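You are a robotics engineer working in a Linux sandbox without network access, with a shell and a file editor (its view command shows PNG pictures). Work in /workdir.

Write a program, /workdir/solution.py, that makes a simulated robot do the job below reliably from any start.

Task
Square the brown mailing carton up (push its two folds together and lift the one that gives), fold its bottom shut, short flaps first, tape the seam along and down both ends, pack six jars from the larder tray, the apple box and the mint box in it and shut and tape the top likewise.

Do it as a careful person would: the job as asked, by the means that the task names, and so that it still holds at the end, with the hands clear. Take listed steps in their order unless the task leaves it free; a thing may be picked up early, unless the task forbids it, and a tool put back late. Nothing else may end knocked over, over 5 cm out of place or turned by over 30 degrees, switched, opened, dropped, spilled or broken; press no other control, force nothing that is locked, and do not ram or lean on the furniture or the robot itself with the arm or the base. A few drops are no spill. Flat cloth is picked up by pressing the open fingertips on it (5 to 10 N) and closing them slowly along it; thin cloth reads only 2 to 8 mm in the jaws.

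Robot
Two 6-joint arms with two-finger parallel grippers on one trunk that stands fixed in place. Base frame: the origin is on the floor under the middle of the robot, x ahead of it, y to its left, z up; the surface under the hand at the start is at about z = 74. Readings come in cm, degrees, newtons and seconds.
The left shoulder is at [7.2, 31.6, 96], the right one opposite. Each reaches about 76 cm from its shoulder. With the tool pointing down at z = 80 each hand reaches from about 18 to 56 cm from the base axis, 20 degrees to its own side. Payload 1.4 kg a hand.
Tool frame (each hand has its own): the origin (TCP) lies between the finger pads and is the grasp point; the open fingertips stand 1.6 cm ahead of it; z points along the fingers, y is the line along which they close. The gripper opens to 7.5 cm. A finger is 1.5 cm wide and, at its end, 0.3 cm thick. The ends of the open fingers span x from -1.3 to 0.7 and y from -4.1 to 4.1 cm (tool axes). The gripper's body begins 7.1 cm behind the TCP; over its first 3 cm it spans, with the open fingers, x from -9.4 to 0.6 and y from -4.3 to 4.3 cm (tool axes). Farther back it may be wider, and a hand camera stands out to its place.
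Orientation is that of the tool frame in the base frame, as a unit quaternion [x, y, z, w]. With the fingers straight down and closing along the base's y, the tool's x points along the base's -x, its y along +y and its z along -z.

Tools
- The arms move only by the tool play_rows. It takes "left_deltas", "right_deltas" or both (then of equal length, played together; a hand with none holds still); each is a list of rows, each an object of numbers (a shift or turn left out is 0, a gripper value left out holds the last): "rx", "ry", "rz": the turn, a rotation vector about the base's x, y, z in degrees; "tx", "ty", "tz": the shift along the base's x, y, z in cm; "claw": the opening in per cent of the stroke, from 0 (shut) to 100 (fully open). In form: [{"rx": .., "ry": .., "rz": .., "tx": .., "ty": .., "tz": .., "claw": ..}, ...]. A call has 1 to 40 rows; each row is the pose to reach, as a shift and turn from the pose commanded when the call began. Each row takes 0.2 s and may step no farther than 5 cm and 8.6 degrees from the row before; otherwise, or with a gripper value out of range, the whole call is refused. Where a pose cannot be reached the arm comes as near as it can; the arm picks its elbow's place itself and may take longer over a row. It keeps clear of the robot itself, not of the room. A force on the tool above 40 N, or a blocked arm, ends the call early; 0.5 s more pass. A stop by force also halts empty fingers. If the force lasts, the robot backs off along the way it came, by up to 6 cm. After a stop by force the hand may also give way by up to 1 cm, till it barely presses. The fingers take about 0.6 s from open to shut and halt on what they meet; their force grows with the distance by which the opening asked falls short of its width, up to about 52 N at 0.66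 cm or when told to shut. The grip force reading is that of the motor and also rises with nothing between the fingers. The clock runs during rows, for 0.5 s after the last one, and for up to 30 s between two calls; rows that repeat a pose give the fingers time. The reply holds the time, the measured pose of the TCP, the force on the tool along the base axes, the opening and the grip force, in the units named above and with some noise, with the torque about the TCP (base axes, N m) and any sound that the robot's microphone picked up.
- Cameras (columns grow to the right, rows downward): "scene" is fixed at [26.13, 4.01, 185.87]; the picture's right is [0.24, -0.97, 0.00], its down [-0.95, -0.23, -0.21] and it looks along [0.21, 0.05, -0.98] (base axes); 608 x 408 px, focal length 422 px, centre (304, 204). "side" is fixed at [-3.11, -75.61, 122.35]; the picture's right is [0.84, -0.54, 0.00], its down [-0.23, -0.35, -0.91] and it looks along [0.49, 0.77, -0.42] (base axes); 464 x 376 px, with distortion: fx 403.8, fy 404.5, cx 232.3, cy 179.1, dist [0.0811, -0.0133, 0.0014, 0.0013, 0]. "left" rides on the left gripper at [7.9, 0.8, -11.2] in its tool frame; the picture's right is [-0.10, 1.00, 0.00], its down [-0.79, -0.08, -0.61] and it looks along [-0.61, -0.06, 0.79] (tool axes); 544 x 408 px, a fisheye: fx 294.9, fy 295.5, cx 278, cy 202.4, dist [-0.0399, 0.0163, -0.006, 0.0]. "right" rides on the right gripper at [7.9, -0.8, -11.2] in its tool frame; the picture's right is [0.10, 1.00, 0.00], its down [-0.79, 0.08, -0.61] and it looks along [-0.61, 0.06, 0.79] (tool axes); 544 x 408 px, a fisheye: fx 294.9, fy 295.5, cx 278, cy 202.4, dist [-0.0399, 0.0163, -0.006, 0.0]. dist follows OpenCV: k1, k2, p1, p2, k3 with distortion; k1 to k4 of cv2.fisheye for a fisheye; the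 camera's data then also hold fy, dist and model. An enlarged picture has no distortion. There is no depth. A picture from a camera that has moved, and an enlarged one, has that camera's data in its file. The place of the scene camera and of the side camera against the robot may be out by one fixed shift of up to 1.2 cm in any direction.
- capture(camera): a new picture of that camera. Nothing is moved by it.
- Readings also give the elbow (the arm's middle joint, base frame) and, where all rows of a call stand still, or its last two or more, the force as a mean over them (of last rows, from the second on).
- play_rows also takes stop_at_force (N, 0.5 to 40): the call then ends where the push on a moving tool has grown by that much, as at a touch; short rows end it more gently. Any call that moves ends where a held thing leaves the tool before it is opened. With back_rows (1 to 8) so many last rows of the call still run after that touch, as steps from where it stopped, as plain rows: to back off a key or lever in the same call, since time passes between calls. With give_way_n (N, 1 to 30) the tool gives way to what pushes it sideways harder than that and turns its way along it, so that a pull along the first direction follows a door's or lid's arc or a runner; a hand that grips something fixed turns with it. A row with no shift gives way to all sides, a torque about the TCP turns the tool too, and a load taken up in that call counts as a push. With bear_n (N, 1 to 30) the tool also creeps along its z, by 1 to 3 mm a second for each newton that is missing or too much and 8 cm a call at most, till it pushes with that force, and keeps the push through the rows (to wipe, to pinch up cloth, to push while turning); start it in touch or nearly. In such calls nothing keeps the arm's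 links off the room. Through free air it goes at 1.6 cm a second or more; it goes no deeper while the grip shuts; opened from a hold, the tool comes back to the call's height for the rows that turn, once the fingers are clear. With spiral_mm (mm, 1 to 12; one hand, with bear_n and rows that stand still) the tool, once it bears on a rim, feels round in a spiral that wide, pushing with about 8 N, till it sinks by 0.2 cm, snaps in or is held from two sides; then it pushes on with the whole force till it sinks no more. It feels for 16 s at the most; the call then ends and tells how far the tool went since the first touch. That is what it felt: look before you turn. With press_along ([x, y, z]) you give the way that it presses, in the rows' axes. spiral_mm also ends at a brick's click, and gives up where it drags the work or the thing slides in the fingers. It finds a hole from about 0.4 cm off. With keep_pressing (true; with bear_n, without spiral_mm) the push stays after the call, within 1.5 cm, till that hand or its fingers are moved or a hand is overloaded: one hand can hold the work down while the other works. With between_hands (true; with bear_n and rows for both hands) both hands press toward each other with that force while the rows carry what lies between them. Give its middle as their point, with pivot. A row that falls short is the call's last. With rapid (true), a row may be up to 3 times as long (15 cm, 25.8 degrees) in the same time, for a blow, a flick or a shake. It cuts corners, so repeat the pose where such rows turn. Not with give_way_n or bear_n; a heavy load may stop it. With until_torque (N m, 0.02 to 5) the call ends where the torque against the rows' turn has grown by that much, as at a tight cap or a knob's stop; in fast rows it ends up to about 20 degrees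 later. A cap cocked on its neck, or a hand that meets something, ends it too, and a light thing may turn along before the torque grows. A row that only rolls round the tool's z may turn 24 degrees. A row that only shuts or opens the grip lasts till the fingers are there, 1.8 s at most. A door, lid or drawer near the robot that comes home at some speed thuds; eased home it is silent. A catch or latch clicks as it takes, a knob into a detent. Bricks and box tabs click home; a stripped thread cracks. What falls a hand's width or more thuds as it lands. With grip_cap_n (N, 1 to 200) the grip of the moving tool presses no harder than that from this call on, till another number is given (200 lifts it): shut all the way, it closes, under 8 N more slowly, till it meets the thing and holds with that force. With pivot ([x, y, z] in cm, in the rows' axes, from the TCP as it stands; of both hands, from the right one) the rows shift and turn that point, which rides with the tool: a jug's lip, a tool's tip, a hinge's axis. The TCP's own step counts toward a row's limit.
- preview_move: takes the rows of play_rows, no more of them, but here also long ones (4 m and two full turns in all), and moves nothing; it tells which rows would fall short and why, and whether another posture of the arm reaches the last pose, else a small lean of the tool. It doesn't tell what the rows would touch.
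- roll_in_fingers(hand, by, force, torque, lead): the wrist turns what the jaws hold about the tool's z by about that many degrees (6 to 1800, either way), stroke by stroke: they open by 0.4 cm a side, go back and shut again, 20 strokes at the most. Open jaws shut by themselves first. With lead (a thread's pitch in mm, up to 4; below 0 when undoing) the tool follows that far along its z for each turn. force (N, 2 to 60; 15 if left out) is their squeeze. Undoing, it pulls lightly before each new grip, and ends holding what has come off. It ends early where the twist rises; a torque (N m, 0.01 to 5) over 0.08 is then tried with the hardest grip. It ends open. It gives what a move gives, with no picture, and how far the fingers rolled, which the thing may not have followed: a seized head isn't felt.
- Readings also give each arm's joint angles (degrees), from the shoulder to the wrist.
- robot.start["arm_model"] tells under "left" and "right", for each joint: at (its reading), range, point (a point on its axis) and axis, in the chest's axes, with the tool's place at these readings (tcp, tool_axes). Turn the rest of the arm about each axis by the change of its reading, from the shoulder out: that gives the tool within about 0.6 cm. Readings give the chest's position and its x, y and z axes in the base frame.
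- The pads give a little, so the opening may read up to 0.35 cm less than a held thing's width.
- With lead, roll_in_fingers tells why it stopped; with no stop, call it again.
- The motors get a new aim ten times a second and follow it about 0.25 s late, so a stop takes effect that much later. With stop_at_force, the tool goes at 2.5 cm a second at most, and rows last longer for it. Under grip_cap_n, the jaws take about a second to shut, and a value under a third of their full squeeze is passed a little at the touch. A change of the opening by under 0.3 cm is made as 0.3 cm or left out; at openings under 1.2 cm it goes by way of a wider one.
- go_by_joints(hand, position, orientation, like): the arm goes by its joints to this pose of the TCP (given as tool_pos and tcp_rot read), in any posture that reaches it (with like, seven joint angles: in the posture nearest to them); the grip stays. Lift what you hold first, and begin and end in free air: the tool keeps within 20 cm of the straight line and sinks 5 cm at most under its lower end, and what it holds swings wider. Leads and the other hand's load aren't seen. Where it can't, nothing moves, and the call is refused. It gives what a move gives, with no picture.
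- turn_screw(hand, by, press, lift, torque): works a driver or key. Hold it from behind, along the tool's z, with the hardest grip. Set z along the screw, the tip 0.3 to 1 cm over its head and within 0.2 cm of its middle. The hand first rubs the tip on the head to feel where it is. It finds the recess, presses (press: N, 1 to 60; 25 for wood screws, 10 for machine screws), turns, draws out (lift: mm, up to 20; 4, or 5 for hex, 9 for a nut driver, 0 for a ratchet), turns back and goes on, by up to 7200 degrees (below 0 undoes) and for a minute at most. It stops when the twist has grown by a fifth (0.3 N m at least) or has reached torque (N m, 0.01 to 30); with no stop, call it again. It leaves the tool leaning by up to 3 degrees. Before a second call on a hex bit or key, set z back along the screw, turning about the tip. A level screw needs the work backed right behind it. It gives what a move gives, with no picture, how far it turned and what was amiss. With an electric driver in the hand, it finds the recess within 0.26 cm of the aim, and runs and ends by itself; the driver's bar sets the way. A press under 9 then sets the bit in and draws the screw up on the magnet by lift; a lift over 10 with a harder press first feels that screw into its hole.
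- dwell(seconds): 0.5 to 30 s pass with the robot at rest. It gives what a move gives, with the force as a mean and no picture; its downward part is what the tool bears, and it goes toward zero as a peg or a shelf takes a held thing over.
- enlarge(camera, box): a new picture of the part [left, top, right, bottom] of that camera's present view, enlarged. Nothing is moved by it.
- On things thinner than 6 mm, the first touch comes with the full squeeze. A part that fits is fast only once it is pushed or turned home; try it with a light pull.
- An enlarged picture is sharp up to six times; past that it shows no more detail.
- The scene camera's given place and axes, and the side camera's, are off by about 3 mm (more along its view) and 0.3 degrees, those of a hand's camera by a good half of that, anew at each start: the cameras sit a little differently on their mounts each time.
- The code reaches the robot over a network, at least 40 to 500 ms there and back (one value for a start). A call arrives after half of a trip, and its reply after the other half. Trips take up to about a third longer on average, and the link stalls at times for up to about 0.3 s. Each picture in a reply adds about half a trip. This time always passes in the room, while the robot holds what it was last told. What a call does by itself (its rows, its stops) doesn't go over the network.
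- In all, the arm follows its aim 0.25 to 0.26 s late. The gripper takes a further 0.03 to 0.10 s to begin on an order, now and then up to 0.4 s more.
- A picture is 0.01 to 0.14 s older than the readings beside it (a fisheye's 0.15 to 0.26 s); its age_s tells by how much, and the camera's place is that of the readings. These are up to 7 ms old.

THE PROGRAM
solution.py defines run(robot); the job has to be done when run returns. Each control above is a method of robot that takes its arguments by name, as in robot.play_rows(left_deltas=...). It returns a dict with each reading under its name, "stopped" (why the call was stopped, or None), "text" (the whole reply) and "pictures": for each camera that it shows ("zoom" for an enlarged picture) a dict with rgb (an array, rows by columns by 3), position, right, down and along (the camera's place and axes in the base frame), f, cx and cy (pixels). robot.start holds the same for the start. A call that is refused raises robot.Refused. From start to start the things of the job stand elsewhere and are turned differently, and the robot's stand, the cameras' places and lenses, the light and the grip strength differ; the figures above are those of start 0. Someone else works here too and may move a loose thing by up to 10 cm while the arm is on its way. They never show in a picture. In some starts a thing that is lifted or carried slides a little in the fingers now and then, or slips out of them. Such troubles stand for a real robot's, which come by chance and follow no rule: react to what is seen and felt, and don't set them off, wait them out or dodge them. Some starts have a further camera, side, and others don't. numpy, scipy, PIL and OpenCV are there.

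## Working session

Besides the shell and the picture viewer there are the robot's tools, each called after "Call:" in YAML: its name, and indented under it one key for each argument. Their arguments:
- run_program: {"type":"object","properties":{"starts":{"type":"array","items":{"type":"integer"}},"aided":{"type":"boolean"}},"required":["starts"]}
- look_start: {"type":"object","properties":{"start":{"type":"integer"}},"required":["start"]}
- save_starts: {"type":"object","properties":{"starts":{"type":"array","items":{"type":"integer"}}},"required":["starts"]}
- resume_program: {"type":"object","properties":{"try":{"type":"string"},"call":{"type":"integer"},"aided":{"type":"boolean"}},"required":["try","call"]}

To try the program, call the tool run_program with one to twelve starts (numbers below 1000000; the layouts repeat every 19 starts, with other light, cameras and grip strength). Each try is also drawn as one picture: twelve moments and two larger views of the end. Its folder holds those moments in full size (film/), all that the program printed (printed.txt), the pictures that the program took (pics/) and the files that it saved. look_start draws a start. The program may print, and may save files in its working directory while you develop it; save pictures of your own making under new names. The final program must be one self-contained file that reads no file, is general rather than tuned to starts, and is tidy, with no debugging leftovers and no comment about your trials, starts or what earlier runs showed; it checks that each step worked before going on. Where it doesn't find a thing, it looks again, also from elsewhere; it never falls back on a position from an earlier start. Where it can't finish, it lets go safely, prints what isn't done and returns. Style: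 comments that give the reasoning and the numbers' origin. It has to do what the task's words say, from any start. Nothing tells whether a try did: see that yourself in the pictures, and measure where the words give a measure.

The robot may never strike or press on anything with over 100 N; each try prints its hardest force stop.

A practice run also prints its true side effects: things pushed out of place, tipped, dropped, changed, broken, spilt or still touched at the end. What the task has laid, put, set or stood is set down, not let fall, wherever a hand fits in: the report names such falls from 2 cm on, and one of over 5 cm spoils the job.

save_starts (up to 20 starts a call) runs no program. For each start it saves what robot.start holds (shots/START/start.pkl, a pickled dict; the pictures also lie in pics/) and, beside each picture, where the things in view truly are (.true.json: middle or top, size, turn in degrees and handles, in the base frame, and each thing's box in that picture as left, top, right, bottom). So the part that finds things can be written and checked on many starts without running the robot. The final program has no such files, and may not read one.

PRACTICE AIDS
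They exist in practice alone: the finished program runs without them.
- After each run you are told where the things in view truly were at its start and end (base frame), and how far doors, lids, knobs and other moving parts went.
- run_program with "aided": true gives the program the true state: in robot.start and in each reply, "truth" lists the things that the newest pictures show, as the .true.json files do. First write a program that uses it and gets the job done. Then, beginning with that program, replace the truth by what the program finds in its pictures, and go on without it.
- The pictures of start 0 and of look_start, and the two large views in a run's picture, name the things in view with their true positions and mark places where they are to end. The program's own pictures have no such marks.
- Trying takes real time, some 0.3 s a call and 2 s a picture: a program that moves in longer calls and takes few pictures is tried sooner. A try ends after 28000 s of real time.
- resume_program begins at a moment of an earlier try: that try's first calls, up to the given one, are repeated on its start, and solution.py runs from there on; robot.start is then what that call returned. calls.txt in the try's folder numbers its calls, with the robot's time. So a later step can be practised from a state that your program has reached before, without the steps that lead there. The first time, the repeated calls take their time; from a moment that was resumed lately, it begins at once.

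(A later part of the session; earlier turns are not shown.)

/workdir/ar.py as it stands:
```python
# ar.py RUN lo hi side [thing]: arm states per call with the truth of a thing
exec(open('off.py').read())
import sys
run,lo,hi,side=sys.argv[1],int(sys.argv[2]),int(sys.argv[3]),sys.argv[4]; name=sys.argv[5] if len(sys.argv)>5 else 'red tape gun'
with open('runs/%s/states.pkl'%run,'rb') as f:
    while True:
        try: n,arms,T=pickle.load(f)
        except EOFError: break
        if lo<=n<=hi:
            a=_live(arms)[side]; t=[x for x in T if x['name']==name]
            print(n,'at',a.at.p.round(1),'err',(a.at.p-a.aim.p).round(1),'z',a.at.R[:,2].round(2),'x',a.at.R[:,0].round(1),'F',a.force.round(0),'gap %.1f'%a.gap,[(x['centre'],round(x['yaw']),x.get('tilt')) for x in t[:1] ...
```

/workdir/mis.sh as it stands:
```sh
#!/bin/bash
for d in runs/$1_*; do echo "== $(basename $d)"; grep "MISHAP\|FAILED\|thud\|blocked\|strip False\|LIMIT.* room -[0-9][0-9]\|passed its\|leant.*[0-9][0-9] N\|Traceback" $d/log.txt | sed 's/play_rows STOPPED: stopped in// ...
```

Call:
run_program:
  starts: [208,209,210,211,212,213,214,215,216,217]

```text
start 208: the program ran to its end; ended at 276 s after 137 calls; force stops 0; side effects: none; picture: runs/077_start208/film.png
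truly, at the start (base frame, cm): brown mailing carton middle [39.3, 6.5, 74.2], turned -72.0 degrees; jar middle [36.6, 27.3, 77.7], turned -90.0 degrees; brown mailing carton inside top [35.3, 5.2, 81.8], turned -72.0 degrees; jar middle [36.6, 35.7, 77.7], turned -99.0 degrees; jar middle [52.4, 35.7, 77.7], turned -90.0 degrees; jar middle [44.5, 35.7, 77.7], turned -81.0 degrees; jar middle [44.5, 27.3, 77.7], turned -99.0 degrees; jar middle [52.4, 27.3, 77.7], turned -81.0 degrees; apple box middle [37.7, -44.4, 77.6], turned -100.0 degrees; mint box middle [50.7, -44.4, 77.6], turned -99.0 degrees; red tape gun middle [46.9, -25.9, 76.9], turned 18.0 degrees; brown mailing carton right bottom flap middle [37.2, -13.7, 74.4], turned to -0.0 degrees (shut 90.0, open 0.0); larder tray middle [44.5, 31.5, 74.7], turned -90.0 degrees; brown mailing carton back bottom flap middle [35.7, -10.5, 75.1], turned to 0.0 degrees (shut 90.0, open 0.0); brown mailing carton back wall middle [43.9, -7.8, 75.1], turned to 178.0 degrees (shut 90.0, open 0.0)
truly, at the end (base frame, cm): brown mailing carton middle [40.3, -2.3, 74.2], turned -75.0 degrees; jar middle [36.6, 27.3, 77.7], turned -90.0 degrees; brown mailing carton inside top [36.2, -3.4, 81.8], turned -75.0 degrees; jar middle [36.6, 35.7, 77.7], turned -99.0 degrees; jar middle [52.4, 35.7, 77.7], turned -90.0 degrees; jar middle [44.5, 35.7, 77.7], turned -81.0 degrees; jar middle [44.5, 27.3, 77.7], turned -99.0 degrees; jar middle [52.4, 27.3, 77.7], turned -81.0 degrees; apple box middle [37.7, -44.4, 77.6], turned -100.0 degrees; mint box middle [50.7, -44.4, 77.6], turned -99.0 degrees; brown mailing carton right bottom flap middle [35.2, -15.0, 81.9], turned to 0.0 degrees (shut 90.0, open 0.0); red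 tape gun middle [46.9, -26.0, 76.9], turned 19.0 degrees; brown mailing carton right wall middle [43.2, -12.8, 81.9], turned to 92.0 degrees (shut 90.0, open 0.0); brown mailing carton back bottom flap middle [31.8, -4.0, 89.5], turned to 0.0 degrees (shut 90.0, open 0.0); larder tray middle [44.5, 31.5, 74.7], turned -90.0 degrees; brown mailing carton back wall middle [40.2, -1.8, 89.5], turned to 88.0 degrees (shut 90.0, open 0.0)
truly, parts that move: brown mailing carton right bottom flap turns from 90 (shut) to 0 (open) degrees: -0 at the start, -0 to -0 on the way, 0 at the end; brown mailing carton back bottom flap turns from 90 (shut) to 0 (open) degrees: 0 at the start, 0 to 0 on the way, 0 at the end; brown mailing carton back wall turns from 90 (shut) to 0 (open) degrees: 178 at the start, 45 to 178 on the way, 88 at the end; brown mailing carton left top flap turns from 90 (shut) to 0 (open) degrees: 0 at the start, 0 to 3 on the way, 1.3 at the end; brown mailing carton left wall turns from 90 (shut) to 0 (open) degrees: 2 at the start, 2 to 135 on the way, 92 at the end; brown mailing carton right wall turns from 90 (shut) to 0 (open) degrees: 2 at the start, 2 to 135 on the way, 92 at the end; brown mailing carton front top flap turns from 90 (shut) to 0 (open) degrees: 0 at the start, 0 to 0 on the way, 0 at the end; brown mailing carton right top flap turns from 90 (shut) to 0 (open) degrees: -0 at the start, -0 to -0 on the way, -0 at the end
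FAILED 4 stand it bottom up cannot get hold of the carton's flap

start 209: the program ran to its end; ended at 1077 s after 463 calls; force stops 0; side effects: none; picture: runs/077_start209/film.png
truly, at the start (base frame, cm): brown mailing carton middle [41.0, 13.6, 74.2], turned -87.0 degrees; jar middle [36.6, 40.7, 77.7], turned -99.0 degrees; brown mailing carton inside top [36.8, 13.4, 81.8], turned -87.0 degrees; jar middle [44.5, 32.3, 77.7], turned -99.0 degrees; jar middle [52.4, 40.7, 77.7], turned -90.0 degrees; jar middle [44.5, 40.7, 77.7], turned -81.0 degrees; jar middle [52.4, 32.3, 77.7], turned -81.0 degrees; jar middle [36.6, 32.3, 77.7], turned -90.0 degrees; apple box middle [39.9, -38.1, 77.6], turned -88.0 degrees; mint box middle [54.3, -39.4, 77.6], turned -67.0 degrees; brown mailing carton back bottom flap middle [33.2, -1.8, 75.1], turned to 0.0 degrees (shut 90.0, open 0.0); brown mailing carton right bottom flap middle [33.7, -5.3, 74.4], turned to -0.0 degrees (shut 90.0, open 0.0); brown mailing carton back wall middle [41.8, -1.3, 75.1], turned to 178.0 degrees (shut 90.0, open 0.0); brown mailing carton front bottom flap middle [32.4, 13.2, 74.2], turned to 0.0 degrees (shut 90.0, open 0.0); larder tray middle [44.5, 36.5, 74.7], turned -90.0 degrees; brown mailing carton right wall middle [42.0, -4.9, 74.4], turned to 2.0 degrees (shut 90.0, open 0.0)
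truly, at the end (base frame, cm): brown mailing carton middle [46.1, 4.4, 79.0], turned -43.0 degrees; jar middle [34.9, -1.6, 78.0], turned -35.0 degrees; brown mailing carton inside top [40.9, -1.2, 74.8], turned -43.0 degrees; jar middle [34.8, 3.7, 78.0], turned -152.0 degrees; jar middle [41.0, 4.6, 78.0], turned 172.0 degrees; jar middle [40.9, -0.9, 77.6], turned -116.0 degrees; jar middle [45.6, 1.0, 77.9], turned -153.0 degrees; jar middle [39.1, -5.6, 77.8], turned 21.0 degrees; apple box middle [48.8, -4.5, 78.3], turned -39.0 degrees; mint box middle [44.0, -8.9, 78.3], turned -93.0 degrees; larder tray middle [44.5, 36.5, 74.7], turned -90.0 degrees; red tape gun middle [47.5, -21.8, 76.9], turned 8.0 degrees; brown mailing carton back wall middle [36.1, -7.3, 79.0], turned to 92.6 degrees (shut 90.0, open 0.0); brown mailing carton left wall middle [32.9, 6.2, 79.0], turned to 87.4 degrees (shut 90.0, open 0.0); brown mailing carton back top flap middle [38.7, -4.5, 83.8], turned to 90.3 degrees (shut 90.0, open 0.0); brown mailing carton left top flap middle [35.8, 3.7, 83.4], turned to 90.0 degrees (shut 90.0, open 0.0)
truly, parts that move: brown mailing carton back bottom flap turns from 90 (shut) to 0 (open) degrees: 0 at the start, -11.6 to 90.4 on the way, 90 at the end; brown mailing carton right bottom flap turns from 90 (shut) to 0 (open) degrees: -0 at the start, -0 to 108.4 on the way, 89.7 at the end; brown mailing carton back wall turns from 90 (shut) to 0 (open) degrees: 178 at the start, 45 to 178 on the way, 92.6 at the end; brown mailing carton front bottom flap turns from 90 (shut) to 0 (open) degrees: 0 at the start, -1.4 to 90.3 on the way, 90.1 at the end; brown mailing carton right wall turns from 90 (shut) to 0 (open) degrees: 2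 at the start, 2 to 135 on the way, 87.4 at the end; brown mailing carton left wall turns from 90 (shut) to 0 (open) degrees: 2 at the start, 2 to 102.1 on the way, 87.4 at the end; brown mailing carton left bottom flap turns from 90 (shut) to 0 (open) degrees: 0 at the start, 0 to 102.2 on the way, 89.7 at the end; brown mailing carton left top flap turns from 90 (shut) to 0 (open) degrees: 0 at the start, 0 to 98.7 on the way, 90 at the end
DONE up to 18

start 210: the program ran to its end; ended at 1061 s after 519 calls; force stops 0; side effects: none; picture: runs/077_start210/film.png
truly, at the start (base frame, cm): brown mailing carton middle [49.0, -10.9, 74.2], turned -113.0 degrees; jar middle [46.6, 17.3, 77.7], turned -90.0 degrees; brown mailing carton inside top [45.1, -9.3, 81.9], turned -113.0 degrees; jar middle [62.4, 17.3, 77.7], turned -81.0 degrees; jar middle [62.4, 25.7, 77.7], turned -90.0 degrees; jar middle [46.6, 25.7, 77.7], turned -99.0 degrees; jar middle [54.5, 25.7, 77.7], turned -81.0 degrees; jar middle [54.5, 17.3, 77.7], turned -99.0 degrees; apple box middle [48.6, -54.3, 77.6], turned -89.0 degrees; mint box middle [64.2, -55.4, 77.6], turned -102.0 degrees; brown mailing carton back bottom flap middle [35.2, -21.4, 75.1], turned to 0.0 degrees (shut 90.0, open 0.0); brown mailing carton right bottom flap middle [34.2, -24.8, 74.4], turned to -0.0 degrees (shut 90.0, open 0.0); brown mailing carton front bottom flap middle [41.0, -7.6, 74.2], turned to 0.0 degrees (shut 90.0, open 0.0); brown mailing carton left bottom flap middle [42.7, -4.5, 74.9], turned to 0.0 degrees (shut 90.0, open 0.0); brown mailing carton back wall middle [43.2, -24.8, 75.1], turned to 178.0 degrees (shut 90.0, open 0.0); brown mailing carton right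 wall middle [41.8, -28.0, 74.4], turned to 2.0 degrees (shut 90.0, open 0.0)
truly, at the end (base frame, cm): brown mailing carton middle [45.3, 5.8, 79.0], turned -43.0 degrees; jar middle [33.8, -0.4, 78.0], turned -34.0 degrees; brown mailing carton inside top [40.1, 0.1, 74.8], turned -43.0 degrees; jar middle [33.9, 4.7, 78.0], turned -152.0 degrees; jar middle [40.0, 6.0, 78.0], turned 86.0 degrees; jar middle [39.5, 0.7, 77.6], turned 169.0 degrees; jar middle [44.3, 2.1, 77.8], turned 131.0 degrees; jar middle [38.3, -4.2, 77.8], turned -37.0 degrees; apple box middle [47.6, -3.2, 78.3], turned -39.0 degrees; mint box middle [42.8, -7.5, 78.3], turned -93.0 degrees; red tape gun middle [57.0, -36.9, 76.9], turned -2.0 degrees; brown mailing carton back wall middle [35.4, -6.0, 79.0], turned to 92.6 degrees (shut 90.0, open 0.0); brown mailing carton left wall middle [32.0, 7.4, 79.0], turned to 87.4 degrees (shut 90.0, open 0.0); brown mailing carton back top flap middle [37.9, -3.2, 83.8], turned to 90.3 degrees (shut 90.0, open 0.0); brown mailing carton left top flap middle [35.0, 5.0, 83.4], turned to 90.0 degrees (shut 90.0, open 0.0); brown mailing carton right top flap middle [45.6, -5.2, 83.4], turned to 90.0 degrees (shut 90.0, open 0.0)
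truly, parts that move: brown mailing carton back bottom flap turns from 90 (shut) to 0 (open) degrees: 0 at the start, -10.8 to 90.4 on the way, 90 at the end; brown mailing carton right bottom flap turns from 90 (shut) to 0 (open) degrees: -0 at the start, -0 to 109 on the way, 89.7 at the end; brown mailing carton front bottom flap turns from 90 (shut) to 0 (open) degrees: 0 at the start, -0.1 to 90.3 on the way, 90 at the end; brown mailing carton left bottom flap turns from 90 (shut) to 0 (open) degrees: 0 at the start, 0 to 104 on the way, 89.7 at the end; brown mailing carton back wall turns from 90 (shut) to 0 (open) degrees: 178 at the start, 45 to 178 on the way, 92.6 at the end; brown mailing carton right wall turns from 90 (shut) to 0 (open) degrees: 2 at the start, 2 to 135 on the way, 87.4 at the end; brown mailing carton back top flap turns from 90 (shut) to 0 (open) degrees: 0.3 at the start, 0.2 to 90.3 on the way, 90.3 at the end; brown mailing carton front top flap turns from 90 (shut) to 0 (open) degrees: 0 at the start, -11 to 90.4 on the way, 90.3 at the end
DONE up to 18

start 211: the program ran to its end; ended at 1000 s after 473 calls; force stops 0; side effects: none; picture: runs/077_start211/film.png
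truly, at the start (base frame, cm): brown mailing carton middle [42.4, 0.3, 74.2], turned -110.0 degrees; jar middle [57.4, 30.7, 77.7], turned -90.0 degrees; brown mailing carton inside top [38.4, 1.7, 81.8], turned -110.0 degrees; jar middle [57.4, 22.3, 77.7], turned -81.0 degrees; jar middle [49.5, 30.7, 77.7], turned -81.0 degrees; jar middle [49.5, 22.3, 77.7], turned -99.0 degrees; jar middle [41.6, 30.7, 77.7], turned -99.0 degrees; jar middle [41.6, 22.3, 77.7], turned -90.0 degrees; apple box middle [43.8, -51.7, 77.6], turned -102.0 degrees; mint box middle [56.1, -49.3, 77.6], turned -58.0 degrees; brown mailing carton back bottom flap middle [29.1, -10.8, 75.1], turned to 0.0 degrees (shut 90.0, open 0.0); brown mailing carton right bottom flap middle [28.2, -14.2, 74.4], turned to -0.0 degrees (shut 90.0, open 0.0); brown mailing carton back wall middle [37.2, -13.8, 75.1], turned to 178.0 degrees (shut 90.0, open 0.0); brown mailing carton right wall middle [35.9, -17.1, 74.4], turned to 2.0 degrees (shut 90.0, open 0.0); brown mailing carton front bottom flap middle [34.3, 3.3, 74.2], turned to 0.0 degrees (shut 90.0, open 0.0); brown mailing carton left bottom flap middle [35.9, 6.4, 74.8], turned to 0.0 degrees (shut 90.0, open 0.0)
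truly, at the end (base frame, cm): brown mailing carton middle [47.1, 3.1, 79.0], turned -50.0 degrees; jar middle [35.0, -1.5, 78.0], turned -41.0 degrees; brown mailing carton inside top [41.2, -1.8, 74.8], turned -50.0 degrees; jar middle [35.7, 4.1, 78.0], turned -159.0 degrees; jar middle [41.8, 4.0, 78.0], turned -122.0 degrees; jar middle [40.7, -1.2, 77.6], turned -125.0 degrees; jar middle [45.8, -0.5, 77.9], turned -103.0 degrees; jar middle [38.8, -5.8, 77.8], turned 55.0 degrees; apple box middle [48.4, -6.3, 78.3], turned -48.0 degrees; mint box middle [43.0, -10.1, 78.3], turned -102.0 degrees; red tape gun middle [52.8, -31.5, 76.9], turned 16.0 degrees; larder tray middle [49.5, 26.5, 74.7], turned -90.0 degrees; brown mailing carton back wall middle [35.3, -6.8, 79.0], turned to 90.5 degrees (shut 90.0, open 0.0); brown mailing carton back top flap middle [38.3, -4.4, 83.8], turned to 90.3 degrees (shut 90.0, open 0.0); brown mailing carton right top flap middle [45.9, -7.6, 83.4], turned to 90.0 degrees (shut 90.0, open 0.0); brown mailing carton left wall middle [34.1, 6.7, 79.0], turned to 89.5 degrees (shut 90.0, open 0.0)
truly, parts that move: brown mailing carton back bottom flap turns from 90 (shut) to 0 (open) degrees: 0 at the start, -11.4 to 90.4 on the way, 90 at the end; brown mailing carton right bottom flap turns from 90 (shut) to 0 (open) degrees: -0 at the start, -0 to 107.8 on the way, 89.7 at the end; brown mailing carton back wall turns from 90 (shut) to 0 (open) degrees: 178 at the start, 45 to 178 on the way, 90.5 at the end; brown mailing carton right wall turns from 90 (shut) to 0 (open) degrees: 2 at the start, 2 to 135 on the way, 89.5 at the end; brown mailing carton front bottom flap turns from 90 (shut) to 0 (open) degrees: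 0 at the start, 0 to 90.3 on the way, 90.1 at the end; brown mailing carton left bottom flap turns from 90 (shut) to 0 (open) degrees: 0 at the start, 0 to 103.6 on the way, 89.7 at the end; brown mailing carton right top flap turns from 90 (shut) to 0 (open) degrees: -0 at the start, -0 to 101.3 on the way, 90 at the end; brown mailing carton back top flap turns from 90 (shut) to 0 (open) degrees: 0 at the start, 0 to 90.3 on the way, 90.3 at the end
DONE up to 18

start 212: the program ran to its end; ended at 1146 s after 509 calls; force stops 0; side effects: none; picture: runs/077_start212/film.png
truly, at the start (base frame, cm): brown mailing carton middle [42.4, 1.3, 74.2], turned -78.0 degrees; jar middle [57.4, 30.7, 77.7], turned -90.0 degrees; brown mailing carton inside top [38.3, 0.4, 81.8], turned -78.0 degrees; jar middle [49.5, 22.3, 77.7], turned -99.0 degrees; jar middle [41.6, 22.3, 77.7], turned -90.0 degrees; jar middle [41.6, 30.7, 77.7], turned -99.0 degrees; jar middle [57.4, 22.3, 77.7], turned -81.0 degrees; jar middle [49.5, 30.7, 77.7], turned -81.0 degrees; apple box middle [48.5, -47.3, 77.6], turned -69.0 degrees; mint box middle [56.0, -47.6, 77.6], turned -59.0 degrees; brown mailing carton back bottom flap middle [37.0, -15.2, 75.1], turned to 0.0 degrees (shut 90.0, open 0.0); brown mailing carton front bottom flap middle [34.0, -0.5, 74.2], turned to 0.0 degrees (shut 90.0, open 0.0); brown mailing carton left bottom flap middle [33.6, 3.1, 74.8], turned to 0.0 degrees (shut 90.0, open 0.0); brown mailing carton right bottom flap middle [38.0, -18.5, 74.4], turned to -0.0 degrees (shut 90.0, open 0.0); brown mailing carton back wall middle [45.4, -13.4, 75.1], turned to 178.0 degrees (shut 90.0, open 0.0); brown mailing carton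 left wall middle [41.7, 4.7, 74.8], turned to 2.0 degrees (shut 90.0, open 0.0)
truly, at the end (base frame, cm): brown mailing carton middle [44.8, 4.8, 79.0], turned -41.0 degrees; jar middle [33.6, -1.6, 78.0], turned -30.0 degrees; brown mailing carton inside top [39.7, -0.9, 74.8], turned -41.0 degrees; jar middle [33.4, 3.7, 78.0], turned -150.0 degrees; jar middle [39.5, 4.9, 78.0], turned -111.0 degrees; jar middle [39.3, -0.6, 77.6], turned -117.0 degrees; jar middle [44.0, 1.1, 77.8], turned 149.0 degrees; jar middle [38.1, -5.5, 77.8], turned -159.0 degrees; apple box middle [47.3, -4.3, 78.3], turned 142.0 degrees; mint box middle [42.7, -9.0, 78.3], turned -92.0 degrees; larder tray middle [49.5, 26.5, 74.7], turned -90.0 degrees; red tape gun middle [51.5, -31.7, 76.9], turned 14.0 degrees; brown mailing carton left wall middle [31.5, 6.2, 79.0], turned to 87.4 degrees (shut 90.0, open 0.0); brown mailing carton left top flap middle [34.5, 3.8, 83.4], turned to 90.0 degrees (shut 90.0, open 0.0); brown mailing carton back wall middle [35.1, -7.1, 79.0], turned to 92.6 degrees (shut 90.0, open 0.0); brown mailing carton back top flap middle [37.6, -4.3, 83.8], turned to 90.3 degrees (shut 90.0, open 0.0)
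truly, parts that move: brown mailing carton back bottom flap turns from 90 (shut) to 0 (open) degrees: 0 at the start, -11.6 to 90.4 on the way, 90 at the end; brown mailing carton front bottom flap turns from 90 (shut) to 0 (open) degrees: 0 at the start, -0.2 to 90.3 on the way, 90 at the end; brown mailing carton left bottom flap turns from 90 (shut) to 0 (open) degrees: 0 at the start, 0 to 104.3 on the way, 89.7 at the end; brown mailing carton right bottom flap turns from 90 (shut) to 0 (open) degrees: -0 at the start, -0 to 107.8 on the way, 89.7 at the end; brown mailing carton back wall turns from 90 (shut) to 0 (open) degrees: 178 at the start, 45 to 178 on the way, 92.6 at the end; brown mailing carton left wall turns from 90 (shut) to 0 (open) degrees: 2 at the start, 2 to 102.8 on the way, 87.4 at the end; brown mailing carton right wall turns from 90 (shut) to 0 (open) degrees: 2 at the start, 2 to 135 on the way, 87.4 at the end; brown mailing carton right top flap turns from 90 (shut) to 0 (open) degrees: -0 at the start, -0 to 100.9 on the way, 90 at the end
DONE up to 18

start 213: the program ran to its end; ended at 995 s after 496 calls; force stops 0; side effects: none; picture: runs/077_start213/film.png
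truly, at the start (base frame, cm): brown mailing carton middle [46.8, -1.4, 74.2], turned -110.0 degrees; jar middle [54.5, 17.3, 77.7], turned -99.0 degrees; brown mailing carton inside top [42.8, 0.0, 81.8], turned -110.0 degrees; jar middle [54.5, 25.7, 77.7], turned -81.0 degrees; jar middle [62.4, 17.3, 77.7], turned -81.0 degrees; jar middle [62.4, 25.7, 77.7], turned -90.0 degrees; jar middle [46.6, 25.7, 77.7], turned -99.0 degrees; jar middle [46.6, 17.3, 77.7], turned -90.0 degrees; apple box middle [48.9, -52.2, 77.6], turned -100.0 degrees; mint box middle [63.3, -55.6, 77.6], turned -74.0 degrees; brown mailing carton back bottom flap middle [33.6, -12.6, 75.1], turned to 0.0 degrees (shut 90.0, open 0.0); brown mailing carton right bottom flap middle [32.8, -16.0, 74.4], turned to -0.0 degrees (shut 90.0, open 0.0); brown mailing carton back wall middle [41.7, -15.5, 75.1], turned to 178.0 degrees (shut 90.0, open 0.0); brown mailing carton right wall middle [40.5, -18.8, 74.4], turned to 2.0 degrees (shut 90.0, open 0.0); brown mailing carton front bottom flap middle [38.7, 1.5, 74.2], turned to 0.0 degrees (shut 90.0, open 0.0); brown mailing carton left bottom flap middle [40.2, 4.7, 74.8], turned to 0.0 degrees (shut 90.0, open 0.0)
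truly, at the end (base frame, cm): brown mailing carton middle [46.2, 4.2, 79.0], turned -46.0 degrees; jar middle [34.6, -1.1, 78.0], turned -46.0 degrees; brown mailing carton inside top [40.7, -1.1, 74.8], turned -46.0 degrees; jar middle [34.7, 4.2, 78.0], turned -148.0 degrees; jar middle [41.1, 4.9, 78.0], turned -83.0 degrees; jar middle [40.3, -0.5, 77.6], turned 146.0 degrees; jar middle [45.2, 0.6, 77.9], turned 136.0 degrees; jar middle [38.4, -5.1, 77.8], turned -34.0 degrees; apple box middle [48.0, -5.0, 78.3], turned -43.0 degrees; mint box middle [42.9, -9.1, 78.3], turned -97.0 degrees; red tape gun middle [55.6, -35.7, 76.9], turned -8.0 degrees; brown mailing carton left wall middle [33.0, 7.0, 79.0], turned to 89.8 degrees (shut 90.0, open 0.0); brown mailing carton back wall middle [35.1, -6.5, 79.0], turned to 90.2 degrees (shut 90.0, open 0.0); brown mailing carton left top flap middle [35.6, 4.2, 83.4], turned to 90.0 degrees (shut 90.0, open 0.0); larder tray middle [54.5, 21.5, 74.7], turned -90.0 degrees; brown mailing carton back top flap middle [37.9, -3.8, 83.8], turned to 90.3 degrees (shut 90.0, open 0.0)
truly, parts that move: brown mailing carton back bottom flap turns from 90 (shut) to 0 (open) degrees: 0 at the start, -10.8 to 90.4 on the way, 90 at the end; brown mailing carton right bottom flap turns from 90 (shut) to 0 (open) degrees: -0 at the start, -0 to 107.1 on the way, 89.7 at the end; brown mailing carton back wall turns from 90 (shut) to 0 (open) degrees: 178 at the start, 45 to 178 on the way, 90.2 at the end; brown mailing carton right wall turns from 90 (shut) to 0 (open) degrees: 2 at the start, 2 to 135 on the way, 89.8 at the end; brown mailing carton front bottom flap turns from 90 (shut) to 0 (open) degrees: 0 at the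 start, -1.5 to 90.3 on the way, 90.1 at the end; brown mailing carton left bottom flap turns from 90 (shut) to 0 (open) degrees: 0 at the start, 0 to 100.5 on the way, 89.7 at the end; brown mailing carton right top flap turns from 90 (shut) to 0 (open) degrees: -0 at the start, -0 to 101.1 on the way, 90 at the end; brown mailing carton back top flap turns from 90 (shut) to 0 (open) degrees: 0 at the start, 0 to 90.3 on the way, 90.3 at the end
DONE up to 18

start 214: the program ran to its end; ended at 408 s after 166 calls; force stops 0; side effects: none; picture: runs/077_start214/film.png
truly, at the start (base frame, cm): jar middle [62.4, 45.7, 77.7], turned -90.0 degrees; brown mailing carton inside top [45.4, 19.0, 81.8], turned -90.0 degrees; jar middle [54.5, 45.7, 77.7], turned -81.0 degrees; jar middle [46.6, 45.7, 77.7], turned -99.0 degrees; jar middle [54.5, 37.3, 77.7], turned -99.0 degrees; jar middle [46.6, 37.3, 77.7], turned -90.0 degrees; jar middle [62.4, 37.3, 77.7], turned -81.0 degrees; apple box middle [47.6, -33.5, 77.6], turned -109.0 degrees; mint box middle [61.1, -35.3, 77.6], turned -93.0 degrees; brown mailing carton back bottom flap middle [40.9, 4.0, 75.1], turned to 0.0 degrees (shut 90.0, open 0.0); brown mailing carton left bottom flap middle [41.4, 22.5, 74.8], turned to 0.0 degrees (shut 90.0, open 0.0); brown mailing carton right bottom flap middle [41.3, 0.5, 74.4], turned to -0.0 degrees (shut 90.0, open 0.0); brown mailing carton front bottom flap middle [41.0, 19.0, 74.2], turned to 0.0 degrees (shut 90.0, open 0.0); brown mailing carton left wall middle [49.6, 22.5, 74.8], turned to 2.0 degrees (shut 90.0, open 0.0); larder tray middle [54.5, 41.5, 74.7], turned -90.0 degrees; brown mailing carton right wall middle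 [49.6, 0.5, 74.4], turned to 2.0 degrees (shut 90.0, open 0.0)
truly, at the end (base frame, cm): brown mailing carton middle [44.5, 18.6, 74.2], turned -96.0 degrees; jar middle [62.4, 45.7, 77.7], turned -90.0 degrees; brown mailing carton inside top [40.3, 19.1, 81.8], turned -96.0 degrees; jar middle [54.5, 45.7, 77.7], turned -81.0 degrees; jar middle [46.6, 45.7, 77.7], turned -99.0 degrees; jar middle [54.5, 37.3, 77.7], turned -99.0 degrees; jar middle [46.6, 37.3, 77.7], turned -90.0 degrees; jar middle [62.4, 37.3, 77.7], turned -81.0 degrees; apple box middle [47.6, -33.5, 77.6], turned -109.0 degrees; mint box middle [61.1, -35.3, 77.6], turned -93.0 degrees; brown mailing carton left bottom flap middle [37.2, 26.9, 81.0], turned to 1.3 degrees (shut 90.0, open 0.0); brown mailing carton left wall middle [45.4, 26.0, 81.0], turned to 60.5 degrees (shut 90.0, open 0.0); brown mailing carton back bottom flap middle [35.1, 12.2, 87.5], turned to 1.6 degrees (shut 90.0, open 0.0); brown mailing carton front bottom flap middle [35.9, 19.6, 74.2], turned to 0.9 degrees (shut 90.0, open 0.0); brown mailing carton left top flap middle [53.5, 25.0, 81.0], turned to 1.3 degrees (shut 90.0, open 0.0); brown mailing carton back wall middle [43.7, 11.3, 87.6], turned to 119.5 degrees (shut 90.0, open 0.0)
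truly, parts that move: brown mailing carton back bottom flap turns from 90 (shut) to 0 (open) degrees: 0 at the start, 0 to 5.6 on the way, 1.6 at the end; brown mailing carton left bottom flap turns from 90 (shut) to 0 (open) degrees: 0 at the start, 0 to 1.3 on the way, 1.3 at the end; brown mailing carton right bottom flap turns from 90 (shut) to 0 (open) degrees: -0 at the start, -0.1 to -0 on the way, -0.1 at the end; brown mailing carton front bottom flap turns from 90 (shut) to 0 (open) degrees: 0 at the start, 0 to 1.7 on the way, 0.9 at the end; brown mailing carton left wall turns from 90 (shut) to 0 (open) degrees: 2 at the start, 2 to 106.9 on the way, 60.5 at the end; brown mailing carton right wall turns from 90 (shut) to 0 (open) degrees: 2 at the start, 2 to 135 on the way, 60.5 at the end; brown mailing carton left top flap turns from 90 (shut) to 0 (open) degrees: 0 at the start, 0 to 1.3 on the way, 1.3 at the end; brown mailing carton front top flap turns from 90 (shut) to 0 (open) degrees: 0 at the start, 0 to 0 on the way, 0 at the end
FAILED 4 stand it bottom up cannot get hold of the carton's flap

start 215: the program ran to its end; ended at 1080 s after 507 calls; force stops 0; side effects: none; picture: runs/077_start215/film.png
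truly, at the start (base frame, cm): brown mailing carton middle [42.8, -9.6, 74.2], turned -96.0 degrees; jar middle [49.5, 25.7, 77.7], turned -81.0 degrees; brown mailing carton inside top [38.6, -9.1, 81.9], turned -96.0 degrees; jar middle [49.5, 17.3, 77.7], turned -99.0 degrees; jar middle [57.4, 17.3, 77.7], turned -81.0 degrees; jar middle [41.6, 17.3, 77.7], turned -90.0 degrees; jar middle [41.6, 25.7, 77.7], turned -99.0 degrees; jar middle [57.4, 25.7, 77.7], turned -90.0 degrees; apple box middle [43.9, -52.3, 77.6], turned -83.0 degrees; mint box middle [55.2, -54.7, 77.6], turned -69.0 degrees; brown mailing carton front bottom flap middle [34.2, -8.6, 74.2], turned to 0.0 degrees (shut 90.0, open 0.0); brown mailing carton left bottom flap middle [35.0, -5.2, 74.9], turned to 0.0 degrees (shut 90.0, open 0.0); brown mailing carton back bottom flap middle [32.6, -23.5, 75.1], turned to 0.0 degrees (shut 90.0, open 0.0); brown mailing carton left wall middle [43.2, -6.1, 74.9], turned to 2.0 degrees (shut 90.0, open 0.0); brown mailing carton right bottom flap middle [32.6, -27.1, 74.4], turned to -0.0 degrees (shut 90.0, open 0.0); brown mailing carton back wall middle [41.1, -24.5, 75.1], turned to 178.0 degrees (shut 90.0, open 0.0)
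truly, at the end (base frame, cm): brown mailing carton middle [44.2, 1.0, 79.0], turned -56.0 degrees; jar middle [31.8, -2.1, 78.0], turned -47.0 degrees; brown mailing carton inside top [37.9, -3.2, 74.8], turned -56.0 degrees; jar middle [32.6, 3.3, 78.0], turned -165.0 degrees; jar middle [39.1, 2.5, 78.0], turned 88.0 degrees; jar middle [37.4, -2.6, 77.6], turned -132.0 degrees; jar middle [42.5, -2.0, 77.8], turned -115.0 degrees; jar middle [34.8, -6.8, 77.8], turned -42.0 degrees; apple box middle [44.4, -8.3, 78.3], turned 127.0 degrees; mint box middle [38.6, -11.5, 78.3], turned -107.0 degrees; brown mailing carton right top flap middle [42.0, -9.4, 83.4], turned to 90.0 degrees (shut 90.0, open 0.0); brown mailing carton right wall middle [44.1, -12.6, 79.0], turned to 89.3 degrees (shut 90.0, open 0.0); red tape gun middle [56.4, -34.5, 76.9], turned -3.0 degrees; larder tray middle [49.5, 21.5, 74.7], turned -90.0 degrees; brown mailing carton back wall middle [31.5, -7.6, 79.0], turned to 90.7 degrees (shut 90.0, open 0.0); brown mailing carton back top flap middle [34.7, -5.5, 83.8], turned to 90.3 degrees (shut 90.0, open 0.0)
truly, parts that move: brown mailing carton front bottom flap turns from 90 (shut) to 0 (open) degrees: 0 at the start, 0 to 90.3 on the way, 90.1 at the end; brown mailing carton left bottom flap turns from 90 (shut) to 0 (open) degrees: 0 at the start, 0 to 104.5 on the way, 89.7 at the end; brown mailing carton back bottom flap turns from 90 (shut) to 0 (open) degrees: 0 at the start, -12.3 to 90.4 on the way, 90 at the end; brown mailing carton left wall turns from 90 (shut) to 0 (open) degrees: 2 at the start, 2 to 135 on the way, 89.3 at the end; brown mailing carton right bottom flap turns from 90 (shut) to 0 (open) degrees: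 -0 at the start, -0 to 109.5 on the way, 89.7 at the end; brown mailing carton back wall turns from 90 (shut) to 0 (open) degrees: 178 at the start, 45 to 178 on the way, 90.7 at the end; brown mailing carton right wall turns from 90 (shut) to 0 (open) degrees: 2 at the start, 2 to 135 on the way, 89.3 at the end; brown mailing carton right top flap turns from 90 (shut) to 0 (open) degrees: -0 at the start, -0 to 101 on the way, 90 at the end
DONE up to 18

start 216: the program ran to its end; ended at 1160 s after 477 calls; force stops 0; side effects: none; picture: runs/077_start216/film.png
truly, at the start (base frame, cm): brown mailing carton middle [39.5, 2.5, 74.2], turned -101.0 degrees; jar middle [44.5, 22.3, 77.7], turned -99.0 degrees; brown mailing carton inside top [35.4, 3.3, 81.8], turned -101.0 degrees; jar middle [52.4, 22.3, 77.7], turned -81.0 degrees; jar middle [36.6, 22.3, 77.7], turned -90.0 degrees; jar middle [44.5, 30.7, 77.7], turned -81.0 degrees; jar middle [52.4, 30.7, 77.7], turned -90.0 degrees; jar middle [36.6, 30.7, 77.7], turned -99.0 degrees; apple box middle [39.7, -48.3, 77.6], turned -72.0 degrees; mint box middle [51.7, -48.5, 77.6], turned -102.0 degrees; brown mailing carton back bottom flap middle [28.2, -10.6, 75.1], turned to 0.0 degrees (shut 90.0, open 0.0); brown mailing carton right bottom flap middle [27.9, -14.1, 74.4], turned to -0.0 degrees (shut 90.0, open 0.0); brown mailing carton back wall middle [36.7, -12.2, 75.1], turned to 178.0 degrees (shut 90.0, open 0.0); brown mailing carton front bottom flap middle [31.0, 4.1, 74.2], turned to 0.0 degrees (shut 90.0, open 0.0); larder tray middle [44.5, 26.5, 74.7], turned -90.0 degrees; brown mailing carton left bottom flap middle [32.1, 7.5, 74.8], turned to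 0.0 degrees (shut 90.0, open 0.0)
truly, at the end (base frame, cm): brown mailing carton middle [45.2, 0.5, 79.0], turned -50.0 degrees; jar middle [33.2, -4.3, 78.0], turned -40.0 degrees; brown mailing carton inside top [39.4, -4.5, 74.8], turned -50.0 degrees; jar middle [34.0, 1.1, 78.0], turned -161.0 degrees; jar middle [39.9, 1.3, 78.0], turned 165.0 degrees; jar middle [38.9, -4.3, 77.6], turned -124.0 degrees; jar middle [44.0, -3.2, 77.9], turned 175.0 degrees; jar middle [36.8, -8.8, 77.8], turned -80.0 degrees; apple box middle [46.6, -9.2, 78.3], turned 134.0 degrees; mint box middle [41.1, -12.8, 78.3], turned -100.0 degrees; red tape gun middle [46.7, -34.4, 76.9], turned -6.0 degrees; larder tray middle [44.5, 26.5, 74.7], turned -90.0 degrees; brown mailing carton back wall middle [33.9, -9.9, 79.0], turned to 92.6 degrees (shut 90.0, open 0.0); brown mailing carton back top flap middle [36.8, -7.5, 83.8], turned to 90.3 degrees (shut 90.0, open 0.0); brown mailing carton right top flap middle [44.2, -10.5, 83.4], turned to 90.0 degrees (shut 90.0, open 0.0); brown mailing carton right wall middle [46.8, -13.3, 79.0], turned to 87.4 degrees (shut 90.0, open 0.0)
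truly, parts that move: brown mailing carton back bottom flap turns from 90 (shut) to 0 (open) degrees: 0 at the start, -11.3 to 90.4 on the way, 90 at the end; brown mailing carton right bottom flap turns from 90 (shut) to 0 (open) degrees: -0 at the start, -0 to 106.9 on the way, 89.7 at the end; brown mailing carton back wall turns from 90 (shut) to 0 (open) degrees: 178 at the start, 45 to 178 on the way, 92.6 at the end; brown mailing carton front bottom flap turns from 90 (shut) to 0 (open) degrees: 0 at the start, -1.4 to 90.3 on the way, 90 at the end; brown mailing carton left bottom flap turns from 90 (shut) to 0 (open) degrees: 0 at the start, 0 to 99.8 on the way, 89.7 at the end; brown mailing carton back top flap turns from 90 (shut) to 0 (open) degrees: 0 at the start, -1.5 to 90.3 on the way, 90.3 at the end; brown mailing carton right top flap turns from 90 (shut) to 0 (open) degrees: -0 at the start, -0 to 100.7 on the way, 90 at the end; brown mailing carton right wall turns from 90 (shut) to 0 (open) degrees: 2 at the start, 2 to 135 on the way, 87.4 at the end
DONE up to 18

start 217: the program ran to its end; ended at 937 s after 444 calls; force stops 4, the hardest at 44 N; side effects: none; picture: runs/077_start217/film.png
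truly, at the start (base frame, cm): brown mailing carton middle [35.2, 3.1, 74.2], turned -93.0 degrees; jar middle [31.6, 30.7, 77.7], turned -99.0 degrees; brown mailing carton inside top [31.0, 3.3, 81.8], turned -93.0 degrees; jar middle [39.5, 22.3, 77.7], turned -99.0 degrees; jar middle [47.4, 30.7, 77.7], turned -90.0 degrees; jar middle [31.6, 22.3, 77.7], turned -90.0 degrees; jar middle [39.5, 30.7, 77.7], turned -81.0 degrees; jar middle [47.4, 22.3, 77.7], turned -81.0 degrees; apple box middle [36.4, -50.4, 77.6], turned -95.0 degrees; mint box middle [47.8, -47.2, 77.6], turned -88.0 degrees; brown mailing carton back wall middle [34.3, -11.9, 75.1], turned to 178.0 degrees (shut 90.0, open 0.0); brown mailing carton back bottom flap middle [25.7, -11.4, 75.1], turned to 0.0 degrees (shut 90.0, open 0.0); brown mailing carton right wall middle [34.1, -15.4, 74.4], turned to 2.0 degrees (shut 90.0, open 0.0); brown mailing carton right bottom flap middle [25.8, -14.9, 74.4], turned to -0.0 degrees (shut 90.0, open 0.0); brown mailing carton back top flap middle [42.9, -12.4, 75.1], turned to 0.0 degrees (shut 90.0, open 0.0); brown mailing carton right top flap middle [42.3, -15.9, 74.4], turned to -0.0 degrees (shut 90.0, open 0.0)
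truly, at the end (base frame, cm): brown mailing carton middle [36.8, 12.4, 79.0], turned -43.0 degrees; jar middle [25.5, 6.3, 78.0], turned -28.0 degrees; brown mailing carton inside top [31.5, 6.8, 74.8], turned -43.0 degrees; jar middle [25.3, 11.4, 78.0], turned -151.0 degrees; jar middle [32.2, 11.8, 78.0], turned 169.0 degrees; jar middle [30.5, 7.0, 77.6], turned -132.0 degrees; jar middle [36.1, 8.2, 77.9], turned 148.0 degrees; jar middle [30.6, 1.9, 77.9], turned -35.0 degrees; apple box middle [39.6, 3.7, 78.3], turned -57.0 degrees; mint box middle [34.8, -0.3, 78.9], turned -96.0 degrees; brown mailing carton left top flap middle [23.6, 14.3, 87.2], turned to 1.1 degrees (shut 90.0, open 0.0); red tape gun middle [40.0, -29.4, 76.9], turned -3.0 degrees; larder tray middle [39.2, 28.1, 74.7], turned -96.0 degrees; brown mailing carton front top flap middle [36.9, 12.4, 87.6], turned to -1.4 degrees (shut 90.0, open 0.0); brown mailing carton left wall middle [23.5, 14.3, 79.0], turned to 88.5 degrees (shut 90.0, open 0.0); brown mailing carton left bottom flap middle [26.3, 11.8, 74.5], turned to 89.7 degrees (shut 90.0, open 0.0)
truly, parts that move: brown mailing carton back wall turns from 90 (shut) to 0 (open) degrees: 178 at the start, 45 to 178 on the way, 91.5 at the end; brown mailing carton back bottom flap turns from 90 (shut) to 0 (open) degrees: 0 at the start, -11.2 to 90.4 on the way, 90 at the end; brown mailing carton right wall turns from 90 (shut) to 0 (open) degrees: 2 at the start, 2 to 135 on the way, 88.5 at the end; brown mailing carton right bottom flap turns from 90 (shut) to 0 (open) degrees: -0 at the start, -0 to 108 on the way, 89.7 at the end; brown mailing carton back top flap turns from 90 (shut) to 0 (open) degrees: 0 at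 the start, 0 to 6.8 on the way, 4.8 at the end; brown mailing carton right top flap turns from 90 (shut) to 0 (open) degrees: -0 at the start, -1.6 to 1.9 on the way, 1.4 at the end; brown mailing carton left top flap turns from 90 (shut) to 0 (open) degrees: 0 at the start, 0 to 3.4 on the way, 1.1 at the end; brown mailing carton front top flap turns from 90 (shut) to 0 (open) degrees: 0 at the start, -10.8 to 1.4 on the way, -1.4 at the end
FAILED 16 fold the top shut an arm ran into something
```

```bash
cd /workdir; ./mis.sh 077 110
```

```text
== 077_start208
[95] 168s MISHAP cannot get hold of the carton's flap
FAILED 4 stand it bottom up cannot get hold of the carton's flap
== 077_start209
== 077_start210
[331] 686s MISHAP a thing slipped out of the left hand
== 077_start211
== 077_start212
== 077_start213
== 077_start214
 [92] LIMIT right room -12.7 at row 11/13 [43.89 -0.11 95.74] [30. 62. 21. 92. 65. 13.]
[114] 240s MISHAP cannot get hold of the carton's flap
[130] 297s MISHAP a thing slipped out of the left hand
[142] 334s MISHAP cannot get hold of the carton's flap
FAILED 4 stand it bottom up cannot get hold of the carton's flap
== 077_start215
 [461] | heard: thud
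[461] 1006s MISHAP a thing slipped out of the right hand
== 077_start216
== 077_start217
[319] 676s blocked [-2.72 -0.59 6.63]
[323] 682s blocked [-2.3 -1.27 6.55]
[362] 761s blocked [-0.57 0.22 4.53]
 [377] row 21 (right hand): the force on the tool passed its limit at 42 N (the readin
[377] 788s MISHAP an arm ran into something
 [388] row 20 (right hand): the force on the tool passed its limit at 42 N (the readin
[388] 815s MISHAP an arm ran into something
 [399] row 20 (right hand): the force on the tool passed its limit at 44 N (the readin
[399] 842s MISHAP an arm ran into something
 [410] row 20 (right hand): the force on the tool passed its limit at 42 N (the readin
[410] 870s MISHAP an arm ran into something
 [421] row 20 (right hand): the arm was blocked (hand on something outside); the comma
```

```bash
cd /workdir && sed -n '/===== 1 /,$p' runs/077_start208/log.txt | grep -v "fits\|CHECKP" | cut -c1-140 | head -34; OMP_NUM_THREADS=1 python3 ar.py 077_start208 91 96 left;  OMP_NUM_THREADS=1 python3 ar.py 077_start208 103 106 left; sed -n '/===== 4 /,/CHECK/p' runs/077_start209/log.txt | cut -c1-140
```

```text
===== 1 find room to work in call 37 t 47
[37] 47s margins 2.15 2.05 2.12 6.68 2.21
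flat (42.1 -0.5 18) lane (41.5 -6.0 15) standing (41.0 -6.0 130) spot (42.0 -6.0 115) upright (40.0 -3.0 130) parking (30.0 -42.0 50) cpu 4
===== 2 move the tape gun aside call 38 t 52
[38] 52s shift tape gun 16 True 2.65 ('right', array([ 31.4, -38. ,  76.9]), array([0., 0., 1.]))
[41] 57s search tape gun  fisheye moved [0.1 0. ] up [0. 0. 1.] 
===== 3 square the carton up call 52 t 76
[55] 83s C L at (42.0 -0.5 108) moved [-0.   0.   0.1] 0 s 23/0.19 A [0, 0, 0, 0] sk -88 
[62] 92s C L at (41.8 -6.2 104) moved [-0.3  0.  -0.2] -1 s 25/0.21 A [0, 0, 0, 0] sk -88 
[65] 98s C L at (41.8 -6.2 104) moved [-0.  0.  0.] 0 s 36/0.22 A [0, 0, 0, 0] sk -88 
[75] 112s shrunk {'left': np.float64(-0.26490984592334144), 'right': np.float64(0.17539705177267706)} 36.75 0.96
[80] 119s C L at (40.1 0.9 104) moved [-0.2  0.  -0. ] -0 s 27/0.28 A [0, 0, 0, 0] sk 0 
[90] 147s C L at (40.7 -1.7 106) moved [-2.7  0.   0. ] 2 s 31/0.26 A [0, 0, 0, 0] sk -2 
===== 4 stand it bottom up call 91 t 153
  [92] | left hand out of reach, approached as far as the arm can: row 22 (row 22: the arm would meet the robot's body; short by 2.1 cm and 
[93] 159s C L at (40.7 -1.7 106) moved [ 0.  0. -0.] -0 s 32/0.27 A [0, 0, 0, 0] sk -2 
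[95] 168s MISHAP cannot get hold of the carton's flap
[97] 173s C L at (40.7 -1.7 106) moved [0. 0. 0.] 0 s 30/0.25 A [0, 0, 0, 0] sk -2 
[97] 173s right gun [ 31.88 -35.87  76.9 ] [0. 0. 1.] True
  [98] | left hand out of reach, approached as far as the arm can: row 3 (row 3: joint 4 at its end (1 is at the shoulder); short by 2.6 cm 
[99] 182s C L at (40.7 -1.7 106) moved [-0.  0. -0.] -0 s 31/0.26 A [0, 0, 0, 0] sk -2 
[101] 190s MISHAP cannot get hold of the carton's flap
  [102] | left hand out of reach, approached as far as the arm can: row 2 (row 2: joint 4 at its end (1 is at the shoulder); short by 1.7 cm
[103] 191s C L at (40.7 -1.7 106) moved [-0.  0. -0.] -0 s 31/0.26 A [0, 0, 0, 0] sk -2 
[103] 191s right gun [ 31.88 -35.87  76.9 ] [0. 0. 1.] True
  [104] | left hand out of reach, approached as far as the arm can: row 1 (row 1: joint 4 at its end (1 is at the shoulder); short by 3.2 cm
[105] 200s C L at (40.7 -1.7 106) moved [-0.  0.  0.] 0 s 30/0.26 A [0, 0, 0, 0] sk -2 
[107] 208s MISHAP cannot get hold of the carton's flap
  [108] | left hand out of reach, approached as far as the arm can: row 2 (row 2: joint 4 at its end (1 is at the shoulder); short by 2.2 cm
[109] 209s C L at (40.7 -1.7 106) moved [-0.  0.  0.] 0 s 31/0.26 A [0, 0, 0, 0] sk -2 
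[109] 209s right gun [ 31.88 -35.87  76.9 ] [0. 0. 1.] True
  [110] | left hand out of reach, approached as far as the arm can: row 1 (row 1: joint 4 at its end (1 is at the shoulder); short by 3.1 cm
[111] 218s C L at (40.7 -1.7 106) moved [0. 0. 0.] -0 s 30/0.26 A [0, 0, 0, 0] sk -2 
[113] 226s MISHAP cannot get hold of the carton's flap
91 at [ 26.8  42.1 100.3] err [-0.2  0.1  0.3] z [ 0.25  0.09 -0.97] x [-0.9 -0.3 -0.3] F [-0.  0.  0.] gap 0.0 []
92 at [18.3  2.7 95.7] err [-7.9  4.5  3.2] z [ 0.86 -0.44 -0.25] x [ 0.4  0.9 -0.3] F [-1.  1.  2.] gap 7.5 []
93 at [18.3  2.7 95.7] err [-7.9  4.5  3.2] z [ 0.86 -0.44 -0.25] x [ 0.4  0.9 -0.3] F [-1.  1.  2.] gap 7.5 []
94 at [22.8  1.3 94.1] err [-7.7  5.3  2.8] z [ 0.86 -0.43 -0.26] x [ 0.4  0.9 -0.2] F [-1.  1. -0.] gap 7.5 []
95 at [22.8  1.2 94.1] err [-7.7  5.2  2.8] z [ 0.87 -0.43 -0.26] x [ 0.4  0.9 -0.2] F [1. 0. 2.] gap 0.0 []
96 at [ 19.5  47.6 103.5] err [-7.5  5.6  3.5] z [ 0.24  0.08 -0.97] x [-0.9 -0.4 -0.2] F [ 0. -0.  1.] gap 0.0 []
103 at [ 25.8  45.8 117.2] err [-1.2  3.8 17.2] z [ 0.49  0.24 -0.84] x [-0.8 -0.3 -0.5] F [-0. -0. -0.] gap 0.0 []
104 at [ 17.6  47.9 123.5] err [-8.6 49.7 31. ] z [ 0.48  0.5  -0.72] x [-0.5 -0.5 -0.7] F [-1. -1. -1.] gap 7.5 []
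105 at [ 17.6  47.9 123.5] err [-8.6 49.7 31. ] z [ 0.48  0.5  -0.72] x [-0.5 -0.5 -0.7] F [-1. -1. -1.] gap 7.5 []
106 at [ 23.   46.8 122. ] err [-7.6 50.8 30.7] z [ 0.52  0.42 -0.75] x [-0.5 -0.6 -0.7] F [1. 0. 2.] gap 7.5 []
===== 4 stand it bottom up call 92 t 193
[94] 201s C L at (41.4 2.9 97) moved [-0.  0.  0.] 0 s 38/0.29 A [0, 0, 0, 0] sk 0 
[102] 225s C S at (40.8 -5.9 130) moved [0.2 0.  0. ] 0 s 46/0.26 A [0, 0, 0, 0] sk 0 
CHECKPOINT 4 call 103 time 231.4
```

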